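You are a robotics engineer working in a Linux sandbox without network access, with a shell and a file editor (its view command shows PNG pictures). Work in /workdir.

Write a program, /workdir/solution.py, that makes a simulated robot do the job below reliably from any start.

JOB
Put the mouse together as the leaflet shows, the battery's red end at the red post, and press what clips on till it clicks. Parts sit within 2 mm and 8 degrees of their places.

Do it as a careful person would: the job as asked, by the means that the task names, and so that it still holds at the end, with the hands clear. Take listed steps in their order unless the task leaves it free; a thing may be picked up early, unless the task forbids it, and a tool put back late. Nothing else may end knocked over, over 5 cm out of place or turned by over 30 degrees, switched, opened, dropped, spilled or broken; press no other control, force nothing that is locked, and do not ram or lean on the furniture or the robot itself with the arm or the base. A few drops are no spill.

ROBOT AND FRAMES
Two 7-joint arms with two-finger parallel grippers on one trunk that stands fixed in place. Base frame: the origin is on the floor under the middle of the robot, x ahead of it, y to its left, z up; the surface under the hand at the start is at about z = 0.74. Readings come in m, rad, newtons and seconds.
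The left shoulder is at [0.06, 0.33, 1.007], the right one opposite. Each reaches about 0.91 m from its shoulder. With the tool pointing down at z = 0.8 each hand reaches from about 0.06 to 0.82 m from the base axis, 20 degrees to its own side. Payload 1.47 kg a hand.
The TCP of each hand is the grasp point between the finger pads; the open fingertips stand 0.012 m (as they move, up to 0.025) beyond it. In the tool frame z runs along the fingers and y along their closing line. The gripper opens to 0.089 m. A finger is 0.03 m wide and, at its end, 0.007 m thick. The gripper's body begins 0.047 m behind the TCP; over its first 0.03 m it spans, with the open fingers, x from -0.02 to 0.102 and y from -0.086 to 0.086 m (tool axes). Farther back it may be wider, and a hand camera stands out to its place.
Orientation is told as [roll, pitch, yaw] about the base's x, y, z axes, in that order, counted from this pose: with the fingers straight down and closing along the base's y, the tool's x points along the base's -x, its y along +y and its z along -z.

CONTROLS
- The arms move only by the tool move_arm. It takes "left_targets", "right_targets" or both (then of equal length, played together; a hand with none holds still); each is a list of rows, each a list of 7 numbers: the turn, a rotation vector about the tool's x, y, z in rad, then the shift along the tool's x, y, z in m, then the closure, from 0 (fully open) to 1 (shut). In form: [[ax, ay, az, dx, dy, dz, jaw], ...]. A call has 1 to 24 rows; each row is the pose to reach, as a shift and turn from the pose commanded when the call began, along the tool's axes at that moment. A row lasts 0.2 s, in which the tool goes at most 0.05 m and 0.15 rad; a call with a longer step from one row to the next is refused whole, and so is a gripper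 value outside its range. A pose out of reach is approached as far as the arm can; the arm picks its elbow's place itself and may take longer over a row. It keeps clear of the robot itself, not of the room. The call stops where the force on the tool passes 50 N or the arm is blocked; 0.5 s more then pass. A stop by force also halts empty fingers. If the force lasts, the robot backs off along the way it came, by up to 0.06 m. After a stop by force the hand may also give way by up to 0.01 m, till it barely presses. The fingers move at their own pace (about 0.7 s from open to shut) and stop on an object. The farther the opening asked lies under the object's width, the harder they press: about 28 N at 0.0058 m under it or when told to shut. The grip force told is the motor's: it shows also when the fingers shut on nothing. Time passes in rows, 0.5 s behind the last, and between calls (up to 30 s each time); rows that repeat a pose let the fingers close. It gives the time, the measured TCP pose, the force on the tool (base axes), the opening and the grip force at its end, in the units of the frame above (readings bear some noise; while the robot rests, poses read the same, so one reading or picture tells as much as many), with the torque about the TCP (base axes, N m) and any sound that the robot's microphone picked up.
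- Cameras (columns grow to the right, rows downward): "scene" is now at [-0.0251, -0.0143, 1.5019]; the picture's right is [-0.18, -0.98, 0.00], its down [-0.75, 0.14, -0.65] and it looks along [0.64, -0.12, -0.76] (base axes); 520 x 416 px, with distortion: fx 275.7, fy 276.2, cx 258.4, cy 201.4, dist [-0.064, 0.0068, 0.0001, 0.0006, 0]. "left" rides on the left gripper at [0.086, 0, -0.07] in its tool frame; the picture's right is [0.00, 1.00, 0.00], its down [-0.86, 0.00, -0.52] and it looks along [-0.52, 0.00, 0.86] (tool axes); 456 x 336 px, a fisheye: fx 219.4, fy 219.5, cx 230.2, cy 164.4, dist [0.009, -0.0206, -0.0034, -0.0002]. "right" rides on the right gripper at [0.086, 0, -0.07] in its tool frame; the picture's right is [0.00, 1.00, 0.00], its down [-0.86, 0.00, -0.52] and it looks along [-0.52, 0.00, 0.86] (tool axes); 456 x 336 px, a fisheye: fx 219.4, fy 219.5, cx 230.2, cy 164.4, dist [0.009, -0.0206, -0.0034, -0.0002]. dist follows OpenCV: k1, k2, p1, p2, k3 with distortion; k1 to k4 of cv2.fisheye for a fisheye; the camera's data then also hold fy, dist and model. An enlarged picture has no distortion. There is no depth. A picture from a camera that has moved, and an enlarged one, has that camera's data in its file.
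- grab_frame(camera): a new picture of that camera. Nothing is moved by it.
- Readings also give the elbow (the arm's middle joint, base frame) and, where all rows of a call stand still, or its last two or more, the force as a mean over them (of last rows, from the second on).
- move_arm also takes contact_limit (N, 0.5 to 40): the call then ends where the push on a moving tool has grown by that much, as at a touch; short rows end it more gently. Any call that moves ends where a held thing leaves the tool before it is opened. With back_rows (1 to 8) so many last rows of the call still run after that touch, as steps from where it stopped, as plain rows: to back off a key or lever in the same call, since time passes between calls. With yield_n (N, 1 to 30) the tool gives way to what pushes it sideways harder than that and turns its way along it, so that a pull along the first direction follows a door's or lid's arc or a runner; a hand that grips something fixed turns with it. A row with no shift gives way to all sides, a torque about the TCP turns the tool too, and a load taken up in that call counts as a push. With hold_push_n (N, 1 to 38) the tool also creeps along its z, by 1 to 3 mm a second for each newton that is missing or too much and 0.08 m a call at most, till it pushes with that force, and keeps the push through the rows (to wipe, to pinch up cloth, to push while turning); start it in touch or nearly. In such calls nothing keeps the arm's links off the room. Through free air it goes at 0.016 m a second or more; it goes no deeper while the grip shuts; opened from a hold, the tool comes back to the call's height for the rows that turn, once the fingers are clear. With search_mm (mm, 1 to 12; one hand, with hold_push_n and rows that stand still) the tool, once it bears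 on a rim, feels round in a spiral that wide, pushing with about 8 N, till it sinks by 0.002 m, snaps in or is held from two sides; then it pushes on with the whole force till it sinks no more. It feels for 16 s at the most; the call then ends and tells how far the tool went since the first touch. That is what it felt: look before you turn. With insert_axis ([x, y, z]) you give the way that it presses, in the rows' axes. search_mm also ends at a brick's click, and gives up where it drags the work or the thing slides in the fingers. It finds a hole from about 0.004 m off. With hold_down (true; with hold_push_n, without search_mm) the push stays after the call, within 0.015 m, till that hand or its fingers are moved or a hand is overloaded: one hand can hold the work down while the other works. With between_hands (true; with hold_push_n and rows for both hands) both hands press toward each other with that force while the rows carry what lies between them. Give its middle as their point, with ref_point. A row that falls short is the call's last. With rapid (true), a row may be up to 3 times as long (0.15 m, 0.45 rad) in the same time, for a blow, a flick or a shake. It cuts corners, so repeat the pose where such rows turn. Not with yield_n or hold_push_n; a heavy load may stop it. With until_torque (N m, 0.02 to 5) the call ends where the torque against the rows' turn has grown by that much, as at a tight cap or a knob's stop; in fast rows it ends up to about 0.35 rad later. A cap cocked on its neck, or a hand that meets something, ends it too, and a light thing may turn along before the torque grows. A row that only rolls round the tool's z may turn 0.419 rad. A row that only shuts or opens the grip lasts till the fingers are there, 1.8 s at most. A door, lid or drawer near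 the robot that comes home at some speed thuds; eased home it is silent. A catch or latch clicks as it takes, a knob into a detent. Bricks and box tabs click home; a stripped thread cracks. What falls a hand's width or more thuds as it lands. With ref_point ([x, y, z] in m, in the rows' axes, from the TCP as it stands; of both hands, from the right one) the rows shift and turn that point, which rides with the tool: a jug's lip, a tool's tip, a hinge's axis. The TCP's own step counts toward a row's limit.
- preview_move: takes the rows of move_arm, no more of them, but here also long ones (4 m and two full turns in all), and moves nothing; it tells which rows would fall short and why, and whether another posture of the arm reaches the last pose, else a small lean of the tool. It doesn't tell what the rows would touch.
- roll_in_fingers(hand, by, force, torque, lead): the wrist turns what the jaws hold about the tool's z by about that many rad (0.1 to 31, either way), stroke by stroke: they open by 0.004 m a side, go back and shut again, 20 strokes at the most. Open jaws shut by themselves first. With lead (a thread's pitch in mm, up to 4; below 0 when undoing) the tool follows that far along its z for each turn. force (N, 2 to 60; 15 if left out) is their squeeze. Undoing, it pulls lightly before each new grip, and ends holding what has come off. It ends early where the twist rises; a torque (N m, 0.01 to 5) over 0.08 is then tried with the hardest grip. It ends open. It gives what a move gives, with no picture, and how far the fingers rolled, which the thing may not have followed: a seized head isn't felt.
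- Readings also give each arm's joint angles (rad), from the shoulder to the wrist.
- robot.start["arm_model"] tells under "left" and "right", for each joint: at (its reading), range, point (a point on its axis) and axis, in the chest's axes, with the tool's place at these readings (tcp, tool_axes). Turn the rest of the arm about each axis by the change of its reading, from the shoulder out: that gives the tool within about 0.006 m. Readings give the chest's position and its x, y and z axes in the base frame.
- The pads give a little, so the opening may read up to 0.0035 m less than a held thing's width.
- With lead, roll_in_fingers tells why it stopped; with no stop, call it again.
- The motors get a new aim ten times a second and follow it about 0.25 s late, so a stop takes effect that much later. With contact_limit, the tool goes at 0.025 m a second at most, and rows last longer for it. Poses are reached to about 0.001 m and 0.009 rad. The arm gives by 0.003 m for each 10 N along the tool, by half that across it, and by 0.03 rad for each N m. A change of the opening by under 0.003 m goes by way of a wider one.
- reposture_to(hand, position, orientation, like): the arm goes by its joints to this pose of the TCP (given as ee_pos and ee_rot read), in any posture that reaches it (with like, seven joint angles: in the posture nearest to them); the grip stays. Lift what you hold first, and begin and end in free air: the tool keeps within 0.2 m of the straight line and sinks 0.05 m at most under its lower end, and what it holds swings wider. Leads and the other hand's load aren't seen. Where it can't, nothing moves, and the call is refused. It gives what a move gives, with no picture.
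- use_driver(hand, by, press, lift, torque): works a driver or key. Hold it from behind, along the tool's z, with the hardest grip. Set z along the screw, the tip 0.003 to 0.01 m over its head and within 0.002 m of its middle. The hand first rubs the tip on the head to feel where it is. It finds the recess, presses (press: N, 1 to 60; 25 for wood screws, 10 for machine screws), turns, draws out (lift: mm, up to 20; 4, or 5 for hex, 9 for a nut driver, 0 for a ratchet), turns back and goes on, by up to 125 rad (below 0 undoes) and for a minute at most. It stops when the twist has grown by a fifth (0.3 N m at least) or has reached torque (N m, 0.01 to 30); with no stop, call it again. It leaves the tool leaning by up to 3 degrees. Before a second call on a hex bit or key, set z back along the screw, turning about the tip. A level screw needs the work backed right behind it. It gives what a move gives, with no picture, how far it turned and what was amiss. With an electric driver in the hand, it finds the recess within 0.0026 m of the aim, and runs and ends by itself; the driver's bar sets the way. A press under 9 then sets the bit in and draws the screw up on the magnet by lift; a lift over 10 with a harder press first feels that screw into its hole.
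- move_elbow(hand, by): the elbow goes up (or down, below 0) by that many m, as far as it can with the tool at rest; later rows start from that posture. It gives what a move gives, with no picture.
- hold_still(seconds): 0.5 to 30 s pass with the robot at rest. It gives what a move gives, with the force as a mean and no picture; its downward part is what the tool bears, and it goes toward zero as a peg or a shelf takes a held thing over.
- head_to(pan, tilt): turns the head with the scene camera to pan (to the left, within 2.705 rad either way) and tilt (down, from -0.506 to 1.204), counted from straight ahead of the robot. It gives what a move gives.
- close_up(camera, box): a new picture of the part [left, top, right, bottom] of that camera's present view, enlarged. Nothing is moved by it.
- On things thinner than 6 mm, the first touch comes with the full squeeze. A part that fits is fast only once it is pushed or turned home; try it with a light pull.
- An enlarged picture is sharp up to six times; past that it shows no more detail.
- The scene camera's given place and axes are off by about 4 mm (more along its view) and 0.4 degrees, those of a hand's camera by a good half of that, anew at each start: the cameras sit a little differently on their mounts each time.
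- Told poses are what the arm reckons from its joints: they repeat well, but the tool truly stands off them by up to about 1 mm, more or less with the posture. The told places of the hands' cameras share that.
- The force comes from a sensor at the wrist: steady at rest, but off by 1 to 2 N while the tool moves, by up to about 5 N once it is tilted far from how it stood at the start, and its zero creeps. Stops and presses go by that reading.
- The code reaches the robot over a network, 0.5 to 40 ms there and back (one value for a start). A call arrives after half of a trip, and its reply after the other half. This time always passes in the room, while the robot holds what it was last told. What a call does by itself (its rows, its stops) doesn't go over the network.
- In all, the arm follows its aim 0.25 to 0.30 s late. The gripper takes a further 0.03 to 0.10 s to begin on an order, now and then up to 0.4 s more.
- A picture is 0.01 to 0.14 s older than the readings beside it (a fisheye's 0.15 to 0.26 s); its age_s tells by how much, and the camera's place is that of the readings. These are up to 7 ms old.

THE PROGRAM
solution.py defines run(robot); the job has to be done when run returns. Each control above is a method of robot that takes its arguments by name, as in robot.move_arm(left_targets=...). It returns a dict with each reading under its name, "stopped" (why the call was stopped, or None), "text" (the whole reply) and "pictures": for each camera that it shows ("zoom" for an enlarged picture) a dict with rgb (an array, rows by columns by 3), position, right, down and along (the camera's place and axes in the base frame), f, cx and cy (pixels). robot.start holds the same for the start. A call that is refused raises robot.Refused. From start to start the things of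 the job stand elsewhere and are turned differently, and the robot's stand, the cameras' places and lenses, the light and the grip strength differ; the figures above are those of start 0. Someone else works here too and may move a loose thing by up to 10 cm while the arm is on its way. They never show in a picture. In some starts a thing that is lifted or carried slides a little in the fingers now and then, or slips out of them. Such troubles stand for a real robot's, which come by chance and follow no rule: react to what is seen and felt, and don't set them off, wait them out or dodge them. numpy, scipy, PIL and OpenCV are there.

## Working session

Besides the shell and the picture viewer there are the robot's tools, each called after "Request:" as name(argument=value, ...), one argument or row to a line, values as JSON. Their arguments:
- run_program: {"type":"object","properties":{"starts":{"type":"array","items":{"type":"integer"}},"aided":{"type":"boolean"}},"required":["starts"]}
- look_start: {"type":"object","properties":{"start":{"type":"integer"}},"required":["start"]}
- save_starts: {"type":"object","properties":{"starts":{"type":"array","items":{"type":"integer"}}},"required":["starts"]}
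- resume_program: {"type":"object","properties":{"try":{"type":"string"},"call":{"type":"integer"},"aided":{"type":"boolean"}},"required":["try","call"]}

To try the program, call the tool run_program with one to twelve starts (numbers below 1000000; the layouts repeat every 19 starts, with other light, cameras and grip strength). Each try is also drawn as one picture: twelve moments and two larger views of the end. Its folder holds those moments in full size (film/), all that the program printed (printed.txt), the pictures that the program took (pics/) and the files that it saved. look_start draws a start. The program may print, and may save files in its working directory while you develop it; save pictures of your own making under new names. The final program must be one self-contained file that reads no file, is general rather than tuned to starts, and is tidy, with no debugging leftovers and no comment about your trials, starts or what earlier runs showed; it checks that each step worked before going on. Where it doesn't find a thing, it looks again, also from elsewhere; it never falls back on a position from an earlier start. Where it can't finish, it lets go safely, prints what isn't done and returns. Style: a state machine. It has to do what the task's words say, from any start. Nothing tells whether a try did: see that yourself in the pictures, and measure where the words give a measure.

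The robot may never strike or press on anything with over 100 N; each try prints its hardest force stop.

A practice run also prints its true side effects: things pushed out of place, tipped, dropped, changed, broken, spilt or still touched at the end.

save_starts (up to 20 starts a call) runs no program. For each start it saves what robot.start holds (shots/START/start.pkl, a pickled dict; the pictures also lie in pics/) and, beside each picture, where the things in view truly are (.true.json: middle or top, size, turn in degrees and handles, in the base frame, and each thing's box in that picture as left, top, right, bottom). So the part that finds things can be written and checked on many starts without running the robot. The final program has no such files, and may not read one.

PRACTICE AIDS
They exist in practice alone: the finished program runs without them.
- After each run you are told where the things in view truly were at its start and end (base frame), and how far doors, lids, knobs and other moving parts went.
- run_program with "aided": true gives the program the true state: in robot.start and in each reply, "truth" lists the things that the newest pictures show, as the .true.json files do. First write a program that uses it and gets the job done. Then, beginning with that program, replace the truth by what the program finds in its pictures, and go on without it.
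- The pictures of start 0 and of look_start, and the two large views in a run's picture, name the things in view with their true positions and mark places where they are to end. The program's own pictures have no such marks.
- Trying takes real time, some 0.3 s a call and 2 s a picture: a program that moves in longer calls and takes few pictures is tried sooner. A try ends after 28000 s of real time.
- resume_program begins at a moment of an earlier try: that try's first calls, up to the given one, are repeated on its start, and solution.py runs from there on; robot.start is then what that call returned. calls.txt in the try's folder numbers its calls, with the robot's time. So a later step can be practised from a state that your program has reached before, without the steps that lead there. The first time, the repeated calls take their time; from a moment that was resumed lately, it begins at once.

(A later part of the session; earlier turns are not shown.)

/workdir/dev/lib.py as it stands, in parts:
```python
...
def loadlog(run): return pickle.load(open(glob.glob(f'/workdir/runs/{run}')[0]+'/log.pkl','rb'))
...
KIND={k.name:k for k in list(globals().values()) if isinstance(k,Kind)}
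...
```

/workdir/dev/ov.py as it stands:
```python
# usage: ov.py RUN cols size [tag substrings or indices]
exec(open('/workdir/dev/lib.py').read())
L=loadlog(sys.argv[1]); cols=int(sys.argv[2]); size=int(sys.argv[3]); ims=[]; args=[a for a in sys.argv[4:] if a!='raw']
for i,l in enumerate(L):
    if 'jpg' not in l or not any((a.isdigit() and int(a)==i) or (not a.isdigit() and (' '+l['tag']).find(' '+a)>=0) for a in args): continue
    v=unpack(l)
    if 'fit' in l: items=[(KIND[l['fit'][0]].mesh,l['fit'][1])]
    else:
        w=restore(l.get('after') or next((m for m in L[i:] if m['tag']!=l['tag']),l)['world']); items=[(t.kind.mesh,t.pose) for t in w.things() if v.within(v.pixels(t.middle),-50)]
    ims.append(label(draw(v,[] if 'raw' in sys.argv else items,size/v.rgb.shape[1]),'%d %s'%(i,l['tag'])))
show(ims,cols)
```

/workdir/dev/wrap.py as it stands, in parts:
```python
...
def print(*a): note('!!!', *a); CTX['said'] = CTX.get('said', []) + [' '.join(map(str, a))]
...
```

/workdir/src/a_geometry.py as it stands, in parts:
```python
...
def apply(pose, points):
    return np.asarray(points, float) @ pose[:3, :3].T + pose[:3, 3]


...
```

```bash
cd /workdir; grep -n "cal " runs/031_start34/notes.txt | cut -c1-200; cat > dev/ls.py <<'E'
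# ls.py RUN call0 call1 [name]: log entries with the truth of a part in the mouse frame
exec(open('/workdir/dev/lib.py').read())
L=loadlog(sys.argv[1])
for i,l in enumerate(L):
    if int(sys.argv[2])<=l.get('call',-1)<=int(sys.argv[3]):
        print(i,l['tag'],l['call'],l.get('side','s')[0],[(t['centre'],t['yaw'],t['tilt']) for t in l.get('truth') or [] if len(sys.argv)>4 and sys.argv[4] in t['name']], 'fit' in l and apply(l['fit'][1],KIND[l['fit'][0]].mesh.centre).round(1))
E
python dev/ls.py 031_start34 146 200 weight
```

```text
1:[ 120] cal left [-0.09 -0.56 -2.64] [-0.15  0.11  0.19] [1.31 1.97 1.47] [667.62 -46.69 752.43] [ -0.    -0.   -89.92]
2:[ 120] cal right [ 1.12 -0.34  3.9 ] [-0.23 -0.28 -0.1 ] [0. 0. 0.] [667.62 -46.69 752.43] [ -0.    -0.   -89.92]
36 2 check 146 l [([0.684, -0.043, 0.763], -47.0, 0), ([0.482, 0.197, 0.746], 90.0, 90)] [685.  -42.2 764.8]
37 3 locate 148 l [([0.684, -0.043, 0.763], -47.0, 0), ([0.482, 0.197, 0.746], 90.0, 90)] [482.7 198.1 747.4]
38 3 locate 151 l [([0.684, -0.043, 0.763], -47.0, 0), ([0.482, 0.197, 0.746], 90.0, 90)] [482.7 198.1 747.4]
39 3 take 157 r [([0.684, -0.043, 0.763], -47.0, 0), ([0.482, 0.197, 0.746], 90.0, 90)] [482.9 197.5 747.4]
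40 3 carry 166 r [([0.684, -0.043, 0.763], -47.0, 0), ([0.531, -0.11, 0.799], 105.0, 3)] [ 533.  -106.8  798.5]
41 3 locate 173 r [([0.684, -0.043, 0.763], -47.0, 0), ([0.531, -0.111, 0.759], 105.0, 0)] [ 530.7 -110.8  758.4]
42 3 locate 176 r [([0.684, -0.043, 0.763], -47.0, 0), ([0.531, -0.111, 0.759], 105.0, 0)] [ 530.7 -110.8  758.4]
43 3 take 179 r [([0.684, -0.043, 0.763], -47.0, 0), ([0.531, -0.111, 0.759], 105.0, 0)] [ 530.4 -110.7  758.5]
44 3 carry 186 r [([0.684, -0.043, 0.763], -47.0, 0), ([0.651, -0.042, 0.801], 69.0, 0)] [650.5 -41.9 800. ]
45 3 carry 187 r [([0.684, -0.043, 0.763], -47.0, 0), ([0.651, -0.042, 0.801], 69.0, 0)] [668.2 -47.6 761.8]
46 3 check 195 r [([0.684, -0.043, 0.763], -47.0, 0), ([0.651, -0.043, 0.763], 68.0, 0)] [651.1 -42.6 763.2]
47 3 check 198 r [([0.684, -0.043, 0.763], -47.0, 0), ([0.651, -0.043, 0.763], 68.0, 0)] [651.1 -42.6 763.2]
```

```bash
cd /workdir; cat src/f_looking.py
```

```text
# ---------------------------------------------------------------- getting about and looking

CRUISE = 110.  # height of the TCP over the mat between two places
# Ways round: how high they go, how far back toward the shoulder and whether the tool is turned upright.
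DETOURS = (), (CRUISE - 30,), (CRUISE,), (CRUISE, 0, True), (CRUISE, 70), (CRUISE + 50,), (CRUISE + 50, 140), (CRUISE + 50, 140, True)
PARKING = (370., 400., 1000.)
SHARPEST = 1316.  # focal length beyond which an enlarged picture of a hand camera shows no more


class Pilot:
    """Moves the hands through free air, one at a time."""

    def __init__(self, rig):
        self.rig, self.world, self.out = rig, None, None

    def parking(self, arm):
        return arm.posed(np.multiply(PARKING, (1, arm.sign, 1)), np.zeros(3), -0.6 * arm.sign)

    def start(self):
        """Opens the hands and takes the arms aside, into their natural postures."""
        for arm in self.rig.arms:
            arm.jaw = FULL_OPENING
            arm.go(*arm.way(arm.aim, self.parking(arm), arm.spin))
            self.straighten(arm)

    def straighten(self, arm):
        natural = arm.solve(arm.aim)[0][0]
        if np.abs(natural - arm.reading('joint angles')).max() > 0.25:
            self.rig.call('reposture_to', hand=arm.side, position=arm.reading('ee_pos').tolist(),
                          orientation=arm.reading('ee_rot').tolist(), like=natural.tolist())
            arm.aim = arm.pose

    def park(self):
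        if self.out:
            self.travel(self.out, self.parking(self.out))
            self.straighten(self.out)
            self.out = None

    def route(self, arm, start, goal, opening, load=()):
        """Poses from one place in free air to another that keep the hand and its load clear of everything, or None."""
        points = self.world.obstacles(self.world.station[:3, 3], far=900)

        def room(pose):
            return self.world.room(pose, np.array([*arm.boxes(pose, opening), *load]), points)

        def lifted(pose, height, back=0., upright=False):
            (lean, spin), place = arm.attitude(pose), pose[:3, 3]
            place = place + max(self.world.station[2, 3] + height - place[2], 0) * EZ + back * unit((arm.shoulder - place) * [1, 1, 0])
            return arm.within_reach(arm.posed(place, lean * (not upright), spin))

        def wanted(pose):
            return min(20, *(min(free, 0.6 * free) - 1 + 0.1 * max(np.linalg.norm(pose[:3, 3] - place) - 20, 0) for place, free in ends))

        ends, best = [(pose[:3, 3], room(pose)) for pose in (start, goal)], (0.4, None)
        for detour in DETOURS:
            stops = [start, *([lifted(start, detour[0]), lifted(start, *detour), lifted(goal, *detour), lifted(goal, detour[0])]
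                              if detour else []), goal]
            poses = [pose for a, b in zip(stops, stops[1:]) if np.abs(a - b).max() > 1e-6 for pose in arm.way(a, b)]
            poses = [arm.within_reach(pose, 4) for pose in poses[:-1]] + [goal]
            if all(room(pose) > wanted(pose) for pose in [*poses, *(blend(a, b, 0.5) for a, b in zip([start, *poses], poses))]):
                best = max(best, (arm.solve(poses)[1].mean(), poses), key=lambda entry: entry[0])
                if best[0] > 0.85:
                    break
        return best[1]

    def nearest_arm(self, point):
        return min(self.rig.arms, key=lambda arm: np.linalg.norm(point - arm.shoulder) - 40 * (arm is self.out))

    def travel(self, arm, goal, load=(), rest=0):
        if self.out is not arm:
            self.park()
        self.out = arm
        if not load and arm.jaw < arm.opening - 3:
            arm.go(arm.aim)
        poses = self.route(arm, arm.aim, goal, max(arm.jaw, arm.opening), load)
        if poses is None:
            raise Failure(f'no clear way for the {arm.side} hand')
        arm.go(*poses, rest=rest)


class Eyes:
    """Takes the pictures."""

    def __init__(self, rig, pilot):
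        self.rig, self.pilot, self.mats = rig, pilot, collections.defaultdict(list)
        self.scene_fix, self.calibrated = np.eye(4), []

    def enlarged(self, camera, box):
        return self.rig.call('close_up', camera=camera, box=[float(edge) for edge in box])['pictures']['zoom']

    def balanced(self, camera, rgb):
        """The picture as it would be in a standard light, going by the mat's colour in it or in the earlier ones."""
        mat, seen = mat_pixels(rgb), self.mats[camera]
        if mat.mean() > 0.08:
            seen.append(np.median(rgb[mat], axis=0))
        usual = np.median(seen or [MAT_COLOUR], axis=0)
        plausible = mat.mean() > 0.08 and np.abs(np.log(seen[-1] / usual)).max() < 0.3
        return (rgb * MAT_COLOUR / (seen[-1] if plausible else usual)).astype('f4')

    def scene_view(self, boxes):
        """One view made of enlarged pictures of the head's camera."""
        pictures = [self.enlarged('scene', box) for box in boxes]
        focal = min(picture['f'] for picture in pictures)
        spans = [((np.array([[0, 0], p['rgb'].shape[1::-1]]) - [p['cx'], p['cy']]) * focal / p['f']) for p in pictures]
        low, high = np.min(spans, (0, 1)), np.max(spans, (0, 1))
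        rgb = np.zeros((*(high - low).astype(int)[::-1], 3), 'u1')
        for picture, span in zip(pictures, spans):
            mapping = np.c_[np.eye(2) * focal / picture['f'], span[0] - low]
            cv2.warpAffine(picture['rgb'], mapping, rgb.shape[1::-1], rgb, cv2.INTER_CUBIC, cv2.BORDER_TRANSPARENT)
        return View(self.balanced('scene', rgb), focal, -low, self.scene_fix @ camera_pose(pictures[0]))

    def head_to(self, pan, tilt):
        self.rig.call('head_to', pan=float(pan), tilt=float(tilt))
        self.rig.call('hold_still', seconds=1.)

    def hand_view(self, arm, point, half):
        """An enlarged picture from a hand at rest, of so many millimetres to each side of a point."""
        camera, lens = arm.pose @ arm.mount, arm.lens
        seen = apply(inverse(camera), point)
        angle = np.arctan2(np.linalg.norm(seen[:2]), seen[2])
        bent = angle * (1 + sum(k * angle ** (2 * n + 2) for n, k in enumerate(lens['dist'])))
        size = np.array(lens['rgb'].shape[1::-1])
        reach = np.clip(lens['f'] * np.arctan2(half, np.linalg.norm(seen)), size[0] / 2 * lens['f'] / SHARPEST, 150)
        pixel = np.clip([lens['cx'], lens['cy']] + lens['f'] * bent * unit(seen[:2]), reach, size - reach)
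        picture = self.enlarged(arm.side, [*(pixel - reach), *(pixel + reach)])
        return View(self.balanced(arm.side, picture['rgb']), picture['f'], (picture['cx'], picture['cy']), camera,
                    [(FINGER, pose) for pose in finger_poses(arm.pose, arm.opening)])

    def viewpoints(self, arm, target, points, but, distance):
        """Poses from which a hand sees a target, each with the share of the points that are in plain view."""
        world, poses = self.pilot.world, []
        outward = np.cross(unit((target - arm.shoulder) * [1, 1, 0]), EZ)
        for heading, lean, aside in itertools.product(np.arange(12) * 30 * DEG, (0, 17, 34), (0, -20)):
            axes = tool_axes(arm.bearing(target) + heading + 15 * DEG, outward * lean * DEG)
            ray = axes @ rot(EY * -aside * DEG) @ MOUNT[:3, 2]
            if -ray[2] > np.cos(55 * DEG):
                poses.append(frame(axes, target - distance * ray - axes @ MOUNT[:3, 3]))
        obstacles, screens, found = world.obstacles(target), world.screens(but), []
        for pose, reached in zip(poses, arm.solve(poses)[1]):
            if reached and arm.slack(pose) > 8 and world.room(pose, arm.boxes(pose, FULL_OPENING), obstacles) > 15:
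                fingers = [(FINGER, finger) for finger in finger_poses(pose, FULL_OPENING)]
                found.append((pose, visible(points, apply(pose, MOUNT[:3, 3]), screens + fingers).mean()))
        return found

    def tour(self, arm, target, points, but, half, distance=175.):
        """Views of a target, one after the other, each from a direction as new as can be had."""
        options, rays = self.viewpoints(arm, target, points, but, distance), []

        def merit(option):
            pose, share = option
            ray, (lean, spin) = unit(target - apply(pose, MOUNT[:3, 3])), arm.attitude(pose)
            novelty = min([1.] + [np.arccos(min(ray @ other, 1)) for other in rays])
            return 3 * share + 3 * novelty - 2 * abs(ray[2] + 0.8) - np.linalg.norm(lean) - 0.15 * abs(spin - arm.spin)

        while options:
            pose = options.pop(int(np.argmax([merit(option) for option in options])))[0]
            arm.jaw = FULL_OPENING
            self.pilot.travel(arm, pose, rest=5)
            rays.append(unit(target - apply(pose, MOUNT[:3, 3])))
            yield self.hand_view(arm, target, half)

    def calibrate(self, arm):
        """Finds how a hand's camera sits, from views of the base and of its own fingers."""
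        world = self.pilot.world
        tour = self.tour(arm, world.base.middle, apply(world.base.pose, BASE.sparse[::9]), world.base, 72)
        views = list(itertools.islice(tour, 4))
        if len(views) < 3:
            raise Failure(f'the {arm.side} hand cannot see the base')
        sights = [(view, BASE.mesh, None) for view in views]
        for opening in (60, 24):
            self.pilot.travel(arm, arm.within_reach(moved(arm.aim, 20 * EZ)))
            arm.set_jaw(opening, rest=5)
            view = self.hand_view(arm, apply(arm.pose, (0, 0, tip_of(opening) - 10)), opening / 2 + 14)
            sights += [(view, FINGER, finger) for finger in finger_poses(arm.pose, arm.opening)]
        base, change = fit_mount(sights, world.base.pose, world.screens(world.base))
        arm.mount = arm.mount @ change
        if min(judge(BASE, base, [view]).score for view in views) < 0:
            arm.mount = MOUNT
            raise Failure(f'the {arm.side} camera does not show the base as expected')
        if self.calibrated:
            arm.bias = world.base.pose[:3, 3] - base[:3, 3]
            arm.aim = moved(arm.aim, arm.bias)
        else:
            level = frame(rot(turn_between(base[:3, 2], EZ)) @ base[:3, :3], base[:3, 3])
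            self.scene_fix = level @ inverse(world.station) @ self.scene_fix
            world.correct(level @ inverse(world.station))
        self.calibrated.append(arm)


class Scout:
    """Finds the station and the parts: roughly with the head's camera, then closely with a hand's."""

    ORDER = CIRCUIT_BOARD, WHEEL, PALM_SHELL, BATTERY, PINK_COVER, GREY_COVER, RECEIVER, LENS, WEIGHT, SWITCH, BUTTON

    def __init__(self, rig, pilot, eyes):
        self.rig, self.pilot, self.eyes, self.world = rig, pilot, eyes, None
        self.lens = rig.readings['pictures']['scene']

    def find_station(self):
        """Turns the head to the project board; the world as that shows it, and the view."""
        size = np.array(self.lens['rgb'].shape[1::-1])
        for pan, tilt in itertools.product((0, -0.5, 0.5), (0.87, 0.65)):
            self.eyes.head_to(pan, tilt)
            station = board_in(self.eyes.scene_view([(*0.15 * size, *0.85 * size)]))
            if station is not None:
                self.eyes.head_to(np.arctan2(station[1, 3], station[0, 3]), tilt)
                view = self.overview(station, 80)
                station = board_in(view)
                if station is not None:
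                    self.world = self.pilot.world = World(station, leaflet_in(view, station))
                    return view
        raise Failure('the project board is not to be seen')

    def overview(self, station, margin):
        """A sharp view of the mat and of so much of the table round it."""
        camera = self.eyes.scene_fix @ camera_pose(self.rig.call('grab_frame', camera='scene')['pictures']['scene'])
        corners = list(itertools.product((MAT[0] - margin, MAT[1] + margin), (MAT[2] - margin, MAT[3] + margin), [0]))
        seen = apply(inverse(camera) @ station, corners)
        size, tile = np.array(self.lens['rgb'].shape[1::-1]), self.lens['f'] * np.array([0.33, 0.264])
        pixels = np.clip([self.lens['cx'], self.lens['cy']] + self.lens['f'] * seen[:, :2] / seen[:, 2:], 0, size)
        low, high = pixels.min(0), pixels.max(0)
        lines = [np.linspace(a, b - t, int(np.ceil((b - a - t) / (0.88 * t))) + 1) for a, b, t in zip(low, high, tile)]
        return self.eyes.scene_view([(*corner, *(corner + tile)) for corner in itertools.product(*lines)])

    def survey(self, parts, view):
        """Gives each of the parts its likeliest pose in a view from the head."""
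        world = self.world
        view.discount(PROJECT_BOARD.mesh, world.station)
        view.discount(LEAFLET, world.leaflet_pose)
        for part in parts:
            part.pose = None
        for part in sorted(parts, key=lambda part: self.ORDER.index(part.kind)):
            kind, mask = part.kind, world.open_ground(view, [part])
            if kind in ON_STANDS and not part.absent:
                part.pose = world.station @ ON_STANDS[kind]
                continue
            for spot in part.absent:
                cv2.circle(mask, view.pixels(spot).astype(int), int(kind.mesh.radius * view.scale(spot)), 0, -1)
            pixels = hot_spots(kind, view, view.scale(world.station[:3, 3]), mask, 8)
            guesses = world.search(part, [view], pixels, 1.5)
            part.pose = guesses[0].pose if guesses else None

    def look_round(self, part, places, half, seat):
        """Gives a part its likeliest pose in views that the hands take of some places; it may lie on the mouse."""
        world, guesses = self.world, []
        for place in places:
            tour = self.eyes.tour(self.pilot.nearest_arm(place), place, place[None] + 40 * EZ, part, half, 120 + half)
            views = list(itertools.islice(tour, 2))
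            for view in views:
                view.discount(PROJECT_BOARD.mesh, world.station)
            if views:
                pixels = hot_spots(part.kind, views[0], views[0].scale(place), world.open_ground(views[0], [part, *world.mouse]), 6)
                guesses = ranked(guesses + world.search(part, views, pixels, 1.5, [seat]))
            if guesses and guesses[0].score > 2:
                break
        part.pose = guesses[0].pose if guesses and guesses[0].score > 0.5 else None

    def locate(self, part):
        """Looks at a part from near by, and from several sides; whether it was where it was thought to be."""
        world, kind, middle = self.world, part.kind, part.middle
        views, guesses = [], [Guess(part.pose, 0.)]
        tour = self.eyes.tour(self.pilot.nearest_arm(middle), middle, apply(part.pose, kind.sparse[::5]), part, kind.mesh.radius + 22)
        for view in itertools.islice(tour, 4):
            view.discount(PROJECT_BOARD.mesh, world.station)
            views.insert(0, view)
            if len(views) > 1:
                pixels = [view.pixels(middle), *hot_spots(kind, view, view.scale(middle), world.open_ground(view, [part]), 3)]
                guesses = world.search(part, views, pixels, 1.5, [guess.pose for guess in guesses[:3]])
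                if not guesses or guesses[0].score < 0.5 * len(views) - 1.5:
                    break
                rival = max([guess.score for guess in guesses if not kind.alike(guess.pose, guesses[0].pose)], default=-9)
                if guesses[0].score > max(2.2 - 0.4 * len(views), rival + 1.2 - 0.3 * len(views)):
                    part.pose = world.rested(part, guesses[0].pose, views)
                    return True
        part.absent.append(middle)
        return False

    def inspect(self, part, seat):
        """Looks at a part that should be in its seat; whether it is seen there or a little above."""
        kind, screens, views = part.kind, self.world.screens(part), []
        poses = [part.pose] + [moved(seat, height * EZ) for height in (0, 2.5, 5)]
        middle = apply(seat, kind.mesh.centre)
        tour = self.eyes.tour(self.pilot.nearest_arm(middle), middle, apply(seat, kind.sparse[::5]), part, kind.mesh.radius + 14)
        for view in itertools.islice(tour, 4):
            views.append(view)
            if len(views) > 1:
                best = ranked(self.world.refined(kind, pose, views, screens) for pose in poses)[0]
                if best.score > 2.2 - 0.5 * len(views):
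                    part.pose = best.pose
                    return True
        return False


def camera_pose(picture):
    axes = np.array([picture['right'], picture['down'], picture['along']]).T
    return frame(Rotation.from_matrix(axes).as_matrix(), 1000 * np.array(picture['position']))


def fit_mount(sights, base, screens):
    """The pose of the base and the change of a camera's mount that fit views of the base and of the fingers."""
    spreads = np.r_[20, 20, 20, 0.002, 0.002, 0.02, 4, 4, 4, 0.01, 0.01, 0.01, np.full(3 * len(sights), 0.15)]
    drift, mount = np.zeros(len(spreads)), np.eye(4)
    drift[12:] = np.ravel([slide(view, mesh, base, (), 14) if pose is None else slide(view, mesh, pose, view.screens, 4)
                           for view, mesh, pose in sights])
    for reach in (7, 6, 5, 4, 3, 3):
        found = []
        for k, (view, mesh, finger) in enumerate(sights):
            own = slice(12 + 3 * k, 15 + 3 * k)
            trace = view.trace(mesh, moved(base if finger is None else finger, drift[own]), screens if finger is None else (), reach)
            if trace is None:
                continue
            rows = np.zeros((len(trace.points), len(spreads)))
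            rows[:, own] = pull = view.sensitivity(trace)
            if finger is None:
                rows[:, :6] = np.c_[pull, np.cross(trace.points - base[:3, 3], pull)]
            rows[:, 6:12] = -np.c_[pull @ view.pose[:3, :3], np.cross(trace.points - view.eye, pull) @ view.pose[:3, :3]]
            found.append((rows, trace.offsets, trace.strengths * trace.shares))
        change = robust_step(*map(np.concatenate, zip(*found)), spreads, drift, 0.3 * reach)
        base, drift = moved(twisted(base, change[3:6], base[:3, 3]), change[:3]), drift + change
        step = frame(rot(change[9:12]), change[6:9])
        mount = mount @ step
        for view in {view for view, _, _ in sights}:
            view.pose = view.pose @ step
    return base, mount
```

```bash
cd /workdir; python dev/ov.py 031_start34 4 330 38 39 40 41 42 43 44 47; cat src/e_world.py
```

```text
# ---------------------------------------------------------------- the table and what lies on it

TABLE = 740.
ROAM = 150.  # how far from the mat a part is looked for


class Thing:
    """A part or a fixture; the pose of a part is None while it is not known where it is."""

    def __init__(self, kind, pose=None):
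        self.kind, self.pose = kind, pose
        self.seated, self.absent = False, []  # whether it is part of the mouse, and where it was looked for in vain

    @property
    def middle(self):
        return apply(self.pose, self.kind.mesh.centre)


def inside(points, box, grown=0.):
    x, y = points[..., 0], points[..., 1]
    return (x > box[0] - grown) & (x < box[1] + grown) & (y > box[2] - grown) & (y < box[3] + grown)


class World:
    """What is known of the table.  The station is the frame of the mouse, with its origin on the mat."""

    def __init__(self, station, leaflet):
        self.station, self.leaflet = station, leaflet
        self.base, self.board = Thing(BASE, station), Thing(PROJECT_BOARD, station)
        self.fixtures = [self.base] + [Thing(kind, station @ pose) for kind, pose in STANDS]
        self.parts = []
        baskets = [block(*box, -MAT_HEIGHT, BASKET_HEIGHT) for box in BASKETS]
        shirts = [block(*np.add(box, (25, -25, 25, -25)), BASKET_HEIGHT, SHIRT_HEIGHT) for box in BASKETS]
        self.furniture = Mesh(baskets + shirts)
        self.furniture_cloud = np.vstack([self.furniture.cloud(6), PROJECT_BOARD.cloud,
                                          apply(leaflet @ LEAFLET_LEAN, LEAFLET.cloud(5))])

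    def things(self, but=None):
        return [thing for thing in self.fixtures + self.parts if thing is not but and thing.pose is not None]

    def screens(self, but=None):
        furniture = [(PROJECT_BOARD.mesh, self.board.pose), (self.furniture, self.station), (LEAFLET, self.leaflet_pose)]
        return furniture + [(thing.kind.mesh, thing.pose) for thing in self.things(but)]

    @property
    def leaflet_pose(self):
        return self.station @ self.leaflet @ LEAFLET_LEAN

    def obstacles(self, about, but=None, fine=0., far=400.):
        """Points on the things and the furniture round a place; within the fine distance they lie close together."""
        clouds = [apply(self.station, self.furniture_cloud)]
        for thing in self.things(but):
            clouds.append(apply(thing.pose, thing.kind.sparse))
            if np.linalg.norm(thing.middle - about) < fine + thing.kind.mesh.radius:
                points = apply(thing.pose, thing.kind.cloud)
                clouds.append(points[np.linalg.norm(points - about, axis=1) < fine])
        points = np.vstack(clouds)
        return points[np.linalg.norm(points - about, axis=1) < far]

    def room(self, pose, boxes, points):
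        """How far some boxes, given in the frame of a pose, stay from the points and from the furniture under them."""
        corners = apply(pose, corners_of(boxes))
        least = (corners[:, 2] - self.ground(corners)).min()
        local = apply(inverse(pose), points[points[:, 2] > corners[:, 2].min() - least])
        local = local[((local > boxes[:, 0].min(0) - least) & (local < boxes[:, 1].max(0) + least)).all(1)]
        for low, high in boxes:
            least = min(least, np.linalg.norm(np.maximum(np.maximum(low - local, local - high), 0), axis=1).min(initial=least))
        return least

    def correct(self, change):
        self.station = change @ self.station
        for thing in [self.board, *self.things()]:
            thing.pose = change @ thing.pose

    @property
    def mouse(self):
        return [self.base] + [part for part in self.parts if part.seated]

    def shift_mouse(self, change):
        for thing in self.mouse:
            thing.pose = change @ thing.pose

    def neighbours(self, part, within):
        """The loose parts that come so near to a part, the nearest first."""
        tree = cKDTree(apply(part.pose, part.kind.sparse))
        gaps = {other: tree.query(apply(other.pose, other.kind.sparse))[0].min()
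                for other in self.parts if other is not part and other.pose is not None and not other.seated}
        return sorted((other for other in gaps if gaps[other] < within), key=gaps.get)

    def floor(self, points, grown=0.):
        """The height of the mat or the table under the points."""
        return self.station[2, 3] - MAT_HEIGHT * ~inside(apply(inverse(self.station), points), MAT, grown)

    def ground(self, points):
        """The height of the furniture under the points: mat, table, baskets and leaflet."""
        local = apply(inverse(self.station), points)
        height = -MAT_HEIGHT * ~inside(local, MAT)
        for basket in BASKETS:
            height = np.where(inside(local, basket, -25), SHIRT_HEIGHT, np.where(inside(local, basket, -3), BASKET_HEIGHT, height))
        local = apply(inverse(self.leaflet), local)
        slope = np.minimum(local[..., 1] * np.tan(LEAFLET_SLOPE), LEAFLET_LENGTH * np.sin(LEAFLET_SLOPE)) - MAT_HEIGHT + 3
        behind = inside(local, (-LEAFLET_WIDTH / 2, LEAFLET_WIDTH / 2, 0, LEAFLET_LENGTH))
        return self.station[2, 3] + np.where(behind, slope, height)

    def gap_under(self, kind, pose, doubt=0.):
        """How far a part is above the floor, as little as the doubt about the mat's rim allows."""
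        points = apply(pose, kind.sparse)
        return np.clip(0, *((points[:, 2] - self.floor(points, grown)).min() for grown in (doubt, -doubt)))

    def relief(self, points):
        """The height of the floor under the points, or of the mouse where they are over it."""
        def cells(points):
            return tuple(np.moveaxis(np.clip((points - self.base.middle)[..., :2] / 2 + 45, 0, 89).astype(int), -1, 0))

        cloud, heights = np.vstack([apply(thing.pose, thing.kind.cloud) for thing in self.mouse]), np.zeros((90, 90))
        np.maximum.at(heights, cells(cloud), cloud[:, 2])
        return np.maximum(heights[cells(points)], self.floor(points))

    def laid(self, kind, view, pixel, attitude):
        """The poses in which a part, seen at a pixel, rests on the table, the mat or the mouse."""
        height = self.station[2, 3] - ((kind.mesh.hull - kind.mesh.centre) @ attitude[2]).min()
        origins = np.array([view.on_level(pixel, height + level) for level in np.arange(-MAT_HEIGHT, 37)]) - attitude @ kind.mesh.centre
        points = origins[:, None] + kind.sparse @ attitude.T
        near_mouse = np.linalg.norm(origins - self.base.middle, axis=1).min() < 120
        gaps = np.abs([(points[..., 2] - under(points)).min(1) for under in (self.floor, self.relief)[:1 + near_mouse]])
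        return [frame(attitude, origin) for origin in origins[(gaps < gaps.min(1, keepdims=True) + 0.1).any(0)]]

    def clashes(self, part, pose):
        """Whether a part at this pose would be well inside of the furniture or of another thing."""
        points = apply(pose, part.kind.sparse)
        near = [thing for thing in self.things(part)
                if np.linalg.norm(thing.middle - points.mean(0)) < thing.kind.mesh.radius + part.kind.mesh.radius]
        under = np.maximum(self.ground(points), self.relief(points) if self.base in near else 0)
        return (under > points[:, 2] + 4).mean() > 0.2 or any(
            (thing.kind.depth(apply(inverse(thing.pose), points)) > -1).mean() > 0.5 for thing in near if thing not in self.mouse)

    def open_ground(self, view, shown):
        """A mask of where a picture shows the mat or the table round it, and no things but those to be shown."""
        pixels = np.mgrid[:view.size[0]:4, :view.size[1]:4].T + 1.5
        level = self.station[2, 3]
        free = inside(apply(inverse(self.station), view.on_level(pixels, level)), MAT, ROAM)
        for height in (0, BASKET_HEIGHT - 1):
            free &= self.ground(view.on_level(pixels, level + height)) < level + max(height, 25)
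        mask = cv2.resize(free.astype('f4'), tuple(view.size), interpolation=cv2.INTER_NEAREST)
        for thing in self.things():
            if thing not in shown and view.within(view.pixels(thing.middle), -200):
                outline = cv2.convexHull(view.pixels(apply(thing.pose, thing.kind.mesh.hull)).astype('i4'))
                cv2.polylines(cv2.fillPoly(mask, [outline], 0), [outline], True, 0, 3)
        return mask

    def guesses(self, part, views, pixels, downs, keep=8):
        """Poses of a part that is seen near one of these pixels of the first view, the likeliest first."""
        kind, view, screens = part.kind, views[0], self.screens(part)
        turns = attitudes(kind, downs)
        found = sorted((entry for pixel in pixels for entry in match(
            kind, view, pixel, self.floor(view.on_level(pixel, self.station[2, 3])), turns)[:8 * keep]), key=lambda e: -e[0])
        poses = []
        for _, attitude, pixel in found:
            if len(poses) < keep:
                poses += [pose for pose in self.laid(kind, view, pixel, attitude)
                          if not any(kind.alike(pose, other) for other in poses) and not self.clashes(part, pose)]
        return ranked(self.refined(kind, pose, views, screens) for pose in poses)

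    def search(self, part, views, pixels, enough, known=()):
        """Guesses of a part's pose: first as it would rest on the flat and, if none is good enough, turned any way."""
        kind = part.kind
        twins = [thing.pose for thing in self.things(part) if thing.kind is kind]

        def own(guesses):
            return ranked(guess for guess in guesses if all(kind.apart(guess.pose, twin)[0] > 4 for twin in twins))

        guesses = own([*(self.refined(kind, pose, views, self.screens(part)) for pose in known),
                       *self.guesses(part, views, pixels, kind.downs)])
        if not guesses or guesses[0].score < enough:
            guesses = own(guesses + self.guesses(part, views, pixels, all_round(70), keep=16))
        return own(self.polished(part, views, guesses)) if guesses and (len(views) > 1 or guesses[0].score < 2.5) else guesses

    def rested(self, part, pose, views):
        """The pose, squared up if the part rests flat on one of its sides, and set on the floor if it is nearly there."""
        kind, screens = part.kind, self.screens(part)
        pose = fit(kind.mesh, kind.levelled(pose), views, (1, 1, 1, 0.05, 0.05, 0.05), (4, 3, 3), screens, kind.paints)
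        tilt = turn_between(pose[:3, :3] @ kind.side_down(pose), -EZ)
        if np.linalg.norm(tilt) * kind.mesh.radius < 0.7:
            pose = twisted(pose, tilt, apply(pose, kind.mesh.centre))
            pose = fit(kind.mesh, pose, views, (1, 1, 1, 1e-4, 1e-4, 0.05), (3, 3), screens, kind.paints)
        gap = self.gap_under(kind, pose, 1.)
        return moved(pose, -gap * EZ) if abs(gap) < 1.2 else pose

    def polished(self, part, views, guesses):
        """The guesses with those that come of nudging the best one or turning it by quarter turns."""
        kind, screens, view = part.kind, self.screens(part), views[0]
        for variants in (quarter_turns, nudges, nudges):
            best, poses = guesses[0], []
            for pose in variants(kind, best.pose):
                if len(views) == 1:
                    middle = apply(pose, kind.mesh.centre)
                    pose = min(self.laid(kind, view, view.pixels(middle), pose[:3, :3]),
                               key=lambda laid: np.linalg.norm(laid[:3, 3] - pose[:3, 3]))
                poses.append(pose)
            guesses = ranked([*guesses, *(self.refined(kind, pose, views, screens) for pose in poses)])
            if variants is nudges and guesses[0].score < best.score + 0.2:
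                break
        return guesses

    @staticmethod
    def refined(kind, pose, views, screens):
        blur = kind.mesh.radius * views[0].scale(apply(pose, kind.mesh.centre)) / COARSE_RADIUS
        reaches = [int(max(3, k * blur)) for k in (4, 3, 2, 1, 0)]
        play = (3, 3, 0.5 if len(views) == 1 else 3, 0.1, 0.1, 0.3)
        return judge(kind, fit(kind.mesh, pose, views, play, reaches, screens, kind.paints), views, screens)


def ranked(guesses):
    return sorted(guesses, key=lambda guess: -guess.score)


def quarter_turns(kind, pose):
    """The other poses in which a part fills nearly the same box."""
    size, poses = np.ptp(kind.mesh.hull, axis=0), [pose]
    for matrix in Rotation.create_group('O').as_matrix():
        other = pose @ twisted(np.eye(4), rotvec(matrix), kind.mesh.centre)
        if np.abs(np.log(np.abs(matrix) @ size / size)).max() < 0.5 and not any(kind.alike(other, known) for known in poses):
            poses.append(other)
    return poses[1:]


def nudges(kind, pose):
    size, middle = np.ptp(kind.mesh.hull, axis=0), apply(pose, kind.mesh.centre)
    return [other for k, axis in enumerate(pose[:3, :3].T) for way in (1, -1)
            for other in (moved(pose, way * axis * (1 + size[k] / 6)), twisted(pose, way * axis * 0.3, middle))]


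def board_in(view):
    """The station as the outline of the green mat tells it, or None."""
    mask = cv2.morphologyEx(mat_pixels(view.rgb).astype('u1'), cv2.MORPH_OPEN, np.ones((3, 3)))
    contours = cv2.findContours(mask, cv2.RETR_EXTERNAL, cv2.CHAIN_APPROX_NONE)[0]
    for contour in sorted(contours, key=cv2.contourArea, reverse=True)[:3]:
        rim = view.on_level(contour[:, 0], TABLE + MAT_HEIGHT)
        middle, (length, width), angle = cv2.minAreaRect(rim[:, :2].astype('f4'))
        if length < width:
            length, width, angle = width, length, angle + 90
        if abs(length - MAT[1] + MAT[0]) < 40 and abs(width - MAT[3] + MAT[2]) < 40:
            stations = [shift(*middle, TABLE + MAT_HEIGHT) @ turn(EZ, (angle + way) * DEG) @ shift(y=-(MAT[2] + MAT[3]) / 2)
                        for way in (0, 180)]
            dark = [sampled(view.paint('black'), view.pixels(apply(station, BASE.sparse))[None]).mean() for station in stations]
            filled = cv2.fillPoly(np.zeros_like(view.rgb), [cv2.convexHull(contour)], (99, 99, 99))
            station = fit(Mesh([block(*MAT, -0.5, 0)]), stations[np.argmax(dark)], [View(filled, view.focal, view.centre, view.pose)],
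                          play=(20, 20, 20, 0.01, 0.01, 0.05), reaches=(16, 10, 5), wobble=0.01)
            return fit(STATION, station, [view], play=(5, 5, 5, 0.01, 0.01, 0.01), reaches=(4, 4, 3, 3), wobble=0.01)
    return None


def leaflet_in(view, station):
    """Where the foot of the leaflet stands, in the station's frame."""
    maps = view.edge_maps()
    places = np.array(list(itertools.product(np.arange(-220, 220, 2.), np.arange(MAT[3], 230, 1.5), [0])))
    best = -1, None
    for yaw in np.arange(-8, 8.1, 0.7) * DEG:
        pose = station @ shift(y=160) @ turn(EZ, yaw) @ LEAFLET_LEAN
        points, tangents, _ = LEAFLET.outline(apply(inverse(pose), view.eye), 30 / view.focal)
        points, tangents = points[points[:, 1] < 70], tangents[points[:, 1] < 70]
        normals = view.project(pose, points, tangents)[1]
        pixels = view.pixels(apply(pose, points) + (places[:, None] - [0, 160, 0]) @ station[:3, :3].T)
        x, y = np.clip(np.round(pixels).astype(int), 0, view.size - 1).transpose(2, 0, 1)
        scores = (maps[sixteenths(normals) % 8, y, x] * view.within(pixels)).sum(1)
        if scores.max() > best[0]:
            best = scores.max(), shift(*places[scores.argmax()]) @ turn(EZ, yaw)
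    return best[1]
```

View /workdir/pics/m.png

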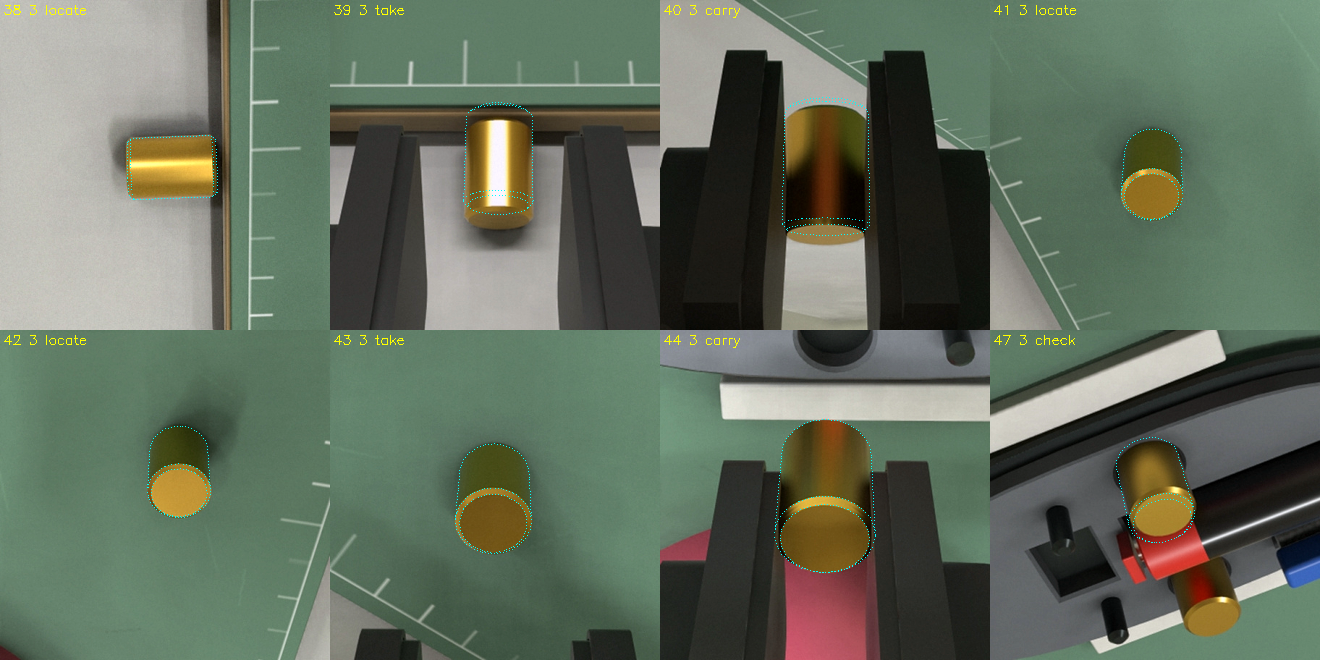

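```bash
cd /workdir; for d in runs/031_* runs/026_*; do echo -n "${d##*start}: "; grep "cal " $d/notes.txt | sed -e 's/.*cal //; s/  */ /g; s/\[ /[/g' | awk '{printf "%s %s %s %s | %s %s %s | %s %s %s %s   ", substr($1,1,1),$2,$3,$4,$5,$6,$7,$8,$9,$10,(NR==2? $11" "$12" "$13" "$14:"")}' | tr -d '[]'; echo; done; python dev/ov.py 031_start34 6 230 calibrate
```

```text
21: l 0.5 0.36 -2.29 | -0.25 0.04 -0.04 | 0.64 -0.58 0.64    r 1.09 -0.11 0.1 |  -0.23 0.11 | -0.15 0. 0. 0. 667.73 -98.55 751.75   
23: l -1.06 -1.89 -0.34 | 0.1 -0.07 -0.01 | 0. 0. 0.    r 0.28 -0.64 1.92 | -0.22 -0.02 -0.11 | 0.64 -1.25 -0.66 716.99 52.27 750.68 0.   
24: l -0.99 1.53 1.86 | -0.14 -0.19 0.27 | -0.9 -0.49 -1.14    r 0.73 0.14 -4.8 |  -0.15 -0.04 | -0.07 0. 0. 0. 666.72 -148.03 750.71   
25: l -1.81 -1.44 7.29 | -0.07 0.19 -0.32 | -0.38 -1.71 0.46    r -2.25 2.41 0.53 | -0.2 0.18 -0.12 | 0. 0. 0. 667.26 1.75 750.96 -0.   
26: l -0.26 -0.83 2.15 | 0.02 0.08 0.15 | -0.45 -0.71 -0.88    r 1.11 -2.96 -2.04 | -0.18 -0.23 0.01 | 0. 0. 0. 666.63 1.82 750.25 -0.   
27: l -0.79 -1.76 3.07 | -0.23 0.04 0.09 | -0.02 0.31 0.14    r -1.69 2.34 0.28 | -0.15 -0.14 0.05 | 0. 0. 0. 666.77 -47.91 750.99 -0.   
28: l -0.14 -2.44 -0.09 | -0.41 0.24 -0.01 | 0.59 0.66 0.5    r 3.51 1.93 0.98 | -0.35 -0.09 0.12 | 0. 0. 0. 667.01 -47.6 751.31 0.   
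30: l -0.8 0.28 -1.49 | -0.45 -0.26 -0.2 |  -0.71 -0.19    r -1.17 -1.36 -4.07 | -0.04 0.06 -0.04 | 0. 0. 0. 666.59 -47.34 751.    
31: l -0.1 2.06 -4.52 | -0.19 -0.07 0.08 | 0. 0. 0.    r 1.28 -1.37 -2.38 | -0.19 0.14 0.19 | -0.15 -0.23 0.06 666.81 52.23 751.15 -0.   
32: l 0.65 -0.8 -0.23 | -0.12 0.2 -0.13 | -0.21 -0.94 -1.33    r 1.47 -0.82 -0.54 | 0.11 0.23 -0.22 | 0. 0. 0. 667.13 -48.84 750.64 -0.   
34: l -0.09 -0.56 -2.64 | -0.15 0.11 0.19 | 1.31 1.97 1.47    r 1.12 -0.34 3.9 |  -0.23 -0.28 | -0.1  0. 0. 0. 667.62 -46.69   
36: l -0.06 -1.05 2.82 | -0.26 -0.03 0.28 | 0.12 0.54 -0.56    r -0.94 -2.63 2.73 | -0.22 -0.12 0.08 | 0. 0. 0. 667.07 2.22 750.97 0.   
1: l -1.23 0.17 -0.18 | -0.3 0.11 0.08 | -1.25 -1.21 -0.79    r 0.89 0.2 -1.94 | -0.1 0. 0.13 | 0. 0. 0. 666.35 -98.49 750.43 -0.   
10: l 0.14 -0.17 -1.91 | 0.03 0.14 -0.03 | 0. 0. 0.    r 0.8 -1.41 -0.91 | -0.12 0.24 0.09 | -0.1 -0.85 0.68 666.67 1.22 751.13 0.   
11: l 2.43 0.03 0.36 | -0.09 -0.15 -0.08 | -0.09 -0.05 0.08    r 1.22 -1.9 -2.06 | -0.33 0.01 -0. |  0. 0. 0. 667.12 -47.84 751.26   
13: l -0.52 0.92 -3.09 | 0.02 -0.02 0.12 | 0. -0.32 0.57    r 0.88 -0.32 0.59 | 0.07 0.04 -0.35 | 0. 0. 0. 666.77 -47.63 750.71 -0.   
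14: l -0.37 -0.79 -7.87 | -0.2 0.27 0.15 | 1.13 -0.86 0.39    r -0.5 1.29 -3.72 | -0.23 0.01 0.04 | 0. 0. 0. 666.77 2.03 750.34 -0.   
16: l 0.93 -0.54 3.48 | -0.18 0.17 -0.12 | 0.61 0.14 -0.81    r 2.23 -3.22 -2.94 | -0.24 -0.13 0.13 | 0. 0. 0. 667.2 -48.11 749.87 -0.   
18: l 0.02 -1.92 -2.12 | -0.07 -0.36 0.01 | -0.37 0.53 0.66    r 2.19 0.11 -2.54 | -0.15 0.23 -0.02 | 0. 0. 0. 666.68 -47.04 751.4    
3: l -1.8 -0.4 1.91 | -0.09 0.17 0.02 | 0. 0. 0.    r 0.36 0.02 -3.41 | -0.22 -0. -0.18 | 0.75 -0.6 0.8  667.91 1.4 751.9   
5: l -1.88 -1.78 -2.8 |  -0.13 0. | -0.13 -0.32 0.19    r 1.61 -2.45 1.17 | -0.2 -0.04 0.05 | 0. 0. 0. 666.75 -147.98 750.66 0.   
7: l 1.2 -1.91 1.05 | -0.24 0.02 0.11 | 0. 0. 0.    r 0.11 -2.42 0.59 | -0.14 0.2 0.16 | -0.53 -0.43 -1.41 666.3 2.04 749.89 -0.   
8: l -0.41 -0.19 2.34 | -0.39 -0.13 0.15 | -0.24 -0.87 0.14    r -0.18 -2.73 6.23 | -0.09 -0.1 -0.02 | 0. 0. 0. 666.83 -48.1 750.85 -0.   
9: l 0.03 -0.36 -2.27 | -0.13 0.17 -0.06 | 0.93 0.06 1.32    r 0.08 0.89 1.5 |  0.01 -0.16 | 0.24 0. 0. 0. 666.99 -47.41 750.98   
```

```bash
cd /workdir; cat dev/lib.py; sed -n '/^def robust_step/,/^def judge/p' src/d_vision.py; sed -n '/^def judge/,/^def [a-i]/p' src/d_vision.py
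```

```text
import glob,pickle,time,sys
for f in sorted(glob.glob('/workdir/src/*.py')): exec(compile(open(f).read(),f,'exec'))
np.set_printoptions(suppress=True,precision=2,linewidth=200)
def loadlog(run): return pickle.load(open(glob.glob(f'/workdir/runs/{run}')[0]+'/log.pkl','rb'))
def told(p): return frame(Rotation.from_matrix(np.array([p['right'],p['down'],p['along']]).T).as_matrix(),np.array(p['position'])*1000)
def balanced(rgb):
    m=mat_pixels(rgb); return (rgb*(MAT_COLOUR/np.median(rgb[m],axis=0)) if m.mean()>.03 else rgb*1.).astype('f4')
def mosaic(P):
    f=min(p['f'] for p in P)
    lo=np.min([(-p['cx']*f/p['f'],-p['cy']*f/p['f']) for p in P],0); hi=np.max([((p['rgb'].shape[1]-p['cx'])*f/p['f'],(p['rgb'].shape[0]-p['cy'])*f/p['f']) for p in P],0)
    W,H=(hi-lo).astype(int); im=np.zeros((H,W,3),'u1')
    for p in P:
        k=f/p['f']; cv2.warpAffine(p['rgb'],np.array([[k,0,-lo[0]-k*p['cx']],[0,k,-lo[1]-k*p['cy']]]),(W,H),im,cv2.INTER_CUBIC,cv2.BORDER_TRANSPARENT)
    return View(balanced(im),f,-lo,told(P[0]))
def draw(view,items,scale=1,colour=(0,255,255)):
    im=cv2.resize(np.clip(view.rgb,0,255).astype('u1'),None,fx=scale,fy=scale,interpolation=cv2.INTER_CUBIC)
    for mesh,pose in items:
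        pts=apply(pose,mesh.outline(apply(inverse(pose),view.eye),3/scale/view.focal)[0])
        for u in ((view.pixels(pts)+.5)*scale-.5).round().astype(int):
            if 0<=u[0]<im.shape[1] and 0<=u[1]<im.shape[0]: im[u[1],u[0]]=colour
    return im
def show(ims,cols=1,out='/workdir/pics/m.png'):
    h=max(i.shape[0] for i in ims); w=max(i.shape[1] for i in ims); ims=[np.pad(i,((0,h-i.shape[0]),(0,w-i.shape[1]),(0,0))) for i in ims]
    while len(ims)%cols: ims.append(ims[0]*0)
    cv2.imwrite(out,np.vstack([np.hstack(ims[i:i+cols]) for i in range(0,len(ims),cols)])[...,::-1])
KIND={k.name:k for k in list(globals().values()) if isinstance(k,Kind)}
def unpack(l): return View((cv2.imdecode(l['jpg'],1)/.8).astype('f4'),l['focal'],l['centre'],l['pose'].copy(),[(FINGER,p) for p in l['fingers']])
def restore(s):
    w=World(s['station'],s['leaflet']); w.base.pose=s['base']; w.parts=[Thing(KIND[n],p) for n,p in s['parts']]; return w
def label(im,t): cv2.putText(im,t,(3,14),0,.45,(255,255,0),1); return im
def robust_step(rows, offsets, strengths, spreads, drift, width):
    """The change of the unknowns that explains most offsets; each unknown has a spread and has drifted already."""
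    change, stiffness = np.zeros(len(spreads)), np.asarray(spreads, float) ** -2
    for widening in (3, 2, 1.4, 1, 1, 1):
        weights = strengths / (1 + ((offsets - rows @ change) / (width * widening)) ** 2) ** 2 / 4
        change = np.linalg.solve(rows.T @ (rows * weights[:, None]) + np.diag(stiffness),
                                 rows.T @ (weights * offsets) - stiffness * drift)
    return change


def fit(mesh, pose, views, play, reaches, screens=(), paints=(), axes=np.eye(3), wobble=0.1):
    """Moves a pose until the mesh's edges lie on those of the pictures.

    The play tells how far it may shift along the axes and turn about them; each camera may be off by the wobble.
    """
    spreads = np.r_[play, np.full(3 * len(views), wobble)]
    drift = np.zeros(len(spreads))
    for reach in reaches:
        middle, found = apply(pose, mesh.centre), []
        for k, view in enumerate(views):
            own = slice(6 + 3 * k, 9 + 3 * k)
            trace = view.trace(mesh, moved(pose, drift[own]), screens, reach, paints)
            if trace is not None:
                rows = np.zeros((len(trace.points), len(spreads)))
                rows[:, own] = view.sensitivity(trace)
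                rows[:, :6] = np.c_[rows[:, own] @ axes, np.cross(trace.points - middle, rows[:, own]) @ axes]
                found.append((rows, trace.offsets, trace.strengths * trace.shares))
        if not found:
            break
        change = robust_step(*map(np.concatenate, zip(*found)), spreads, drift, 0.3 * reach)
        pose, drift = moved(twisted(pose, axes @ change[3:6], middle), axes @ change[:3]), drift + change
    return pose


def judge(kind, pose, views, screens=()):
def judge(kind, pose, views, screens=()):
    """How well the pictures bear a pose out: 2 and more for a part in plain view, below 0 where it is not."""
    score = 0.
    for view in views:
        trace = view.trace(kind.mesh, pose, screens, 3, kind.paints)
        if trace is None:
            continue
        scale = view.scale(apply(pose, kind.mesh.centre))
        edges = trace.strengths * np.exp(-0.5 * (trace.offsets / max(0.9, 0.25 * scale)) ** 2)
        edges *= sampled(view.telling, trace.pixels[None])[0]
        score += credit(edges) @ trace.shares * 4 / scale / kind.mesh.radius
        for point, normal, name in kind.marks:
            spot = apply(pose, [point])
            if (view.eye - spot[0]) @ pose[:3, :3] @ normal >= 0 and view.shows(spot, screens)[0]:
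                score += 2 * sampled(view.paint(name), view.pixels(spot)[None])[0, 0] - 1
    return Guess(pose, score / len(views))


def attitudes(kind, downs):
```

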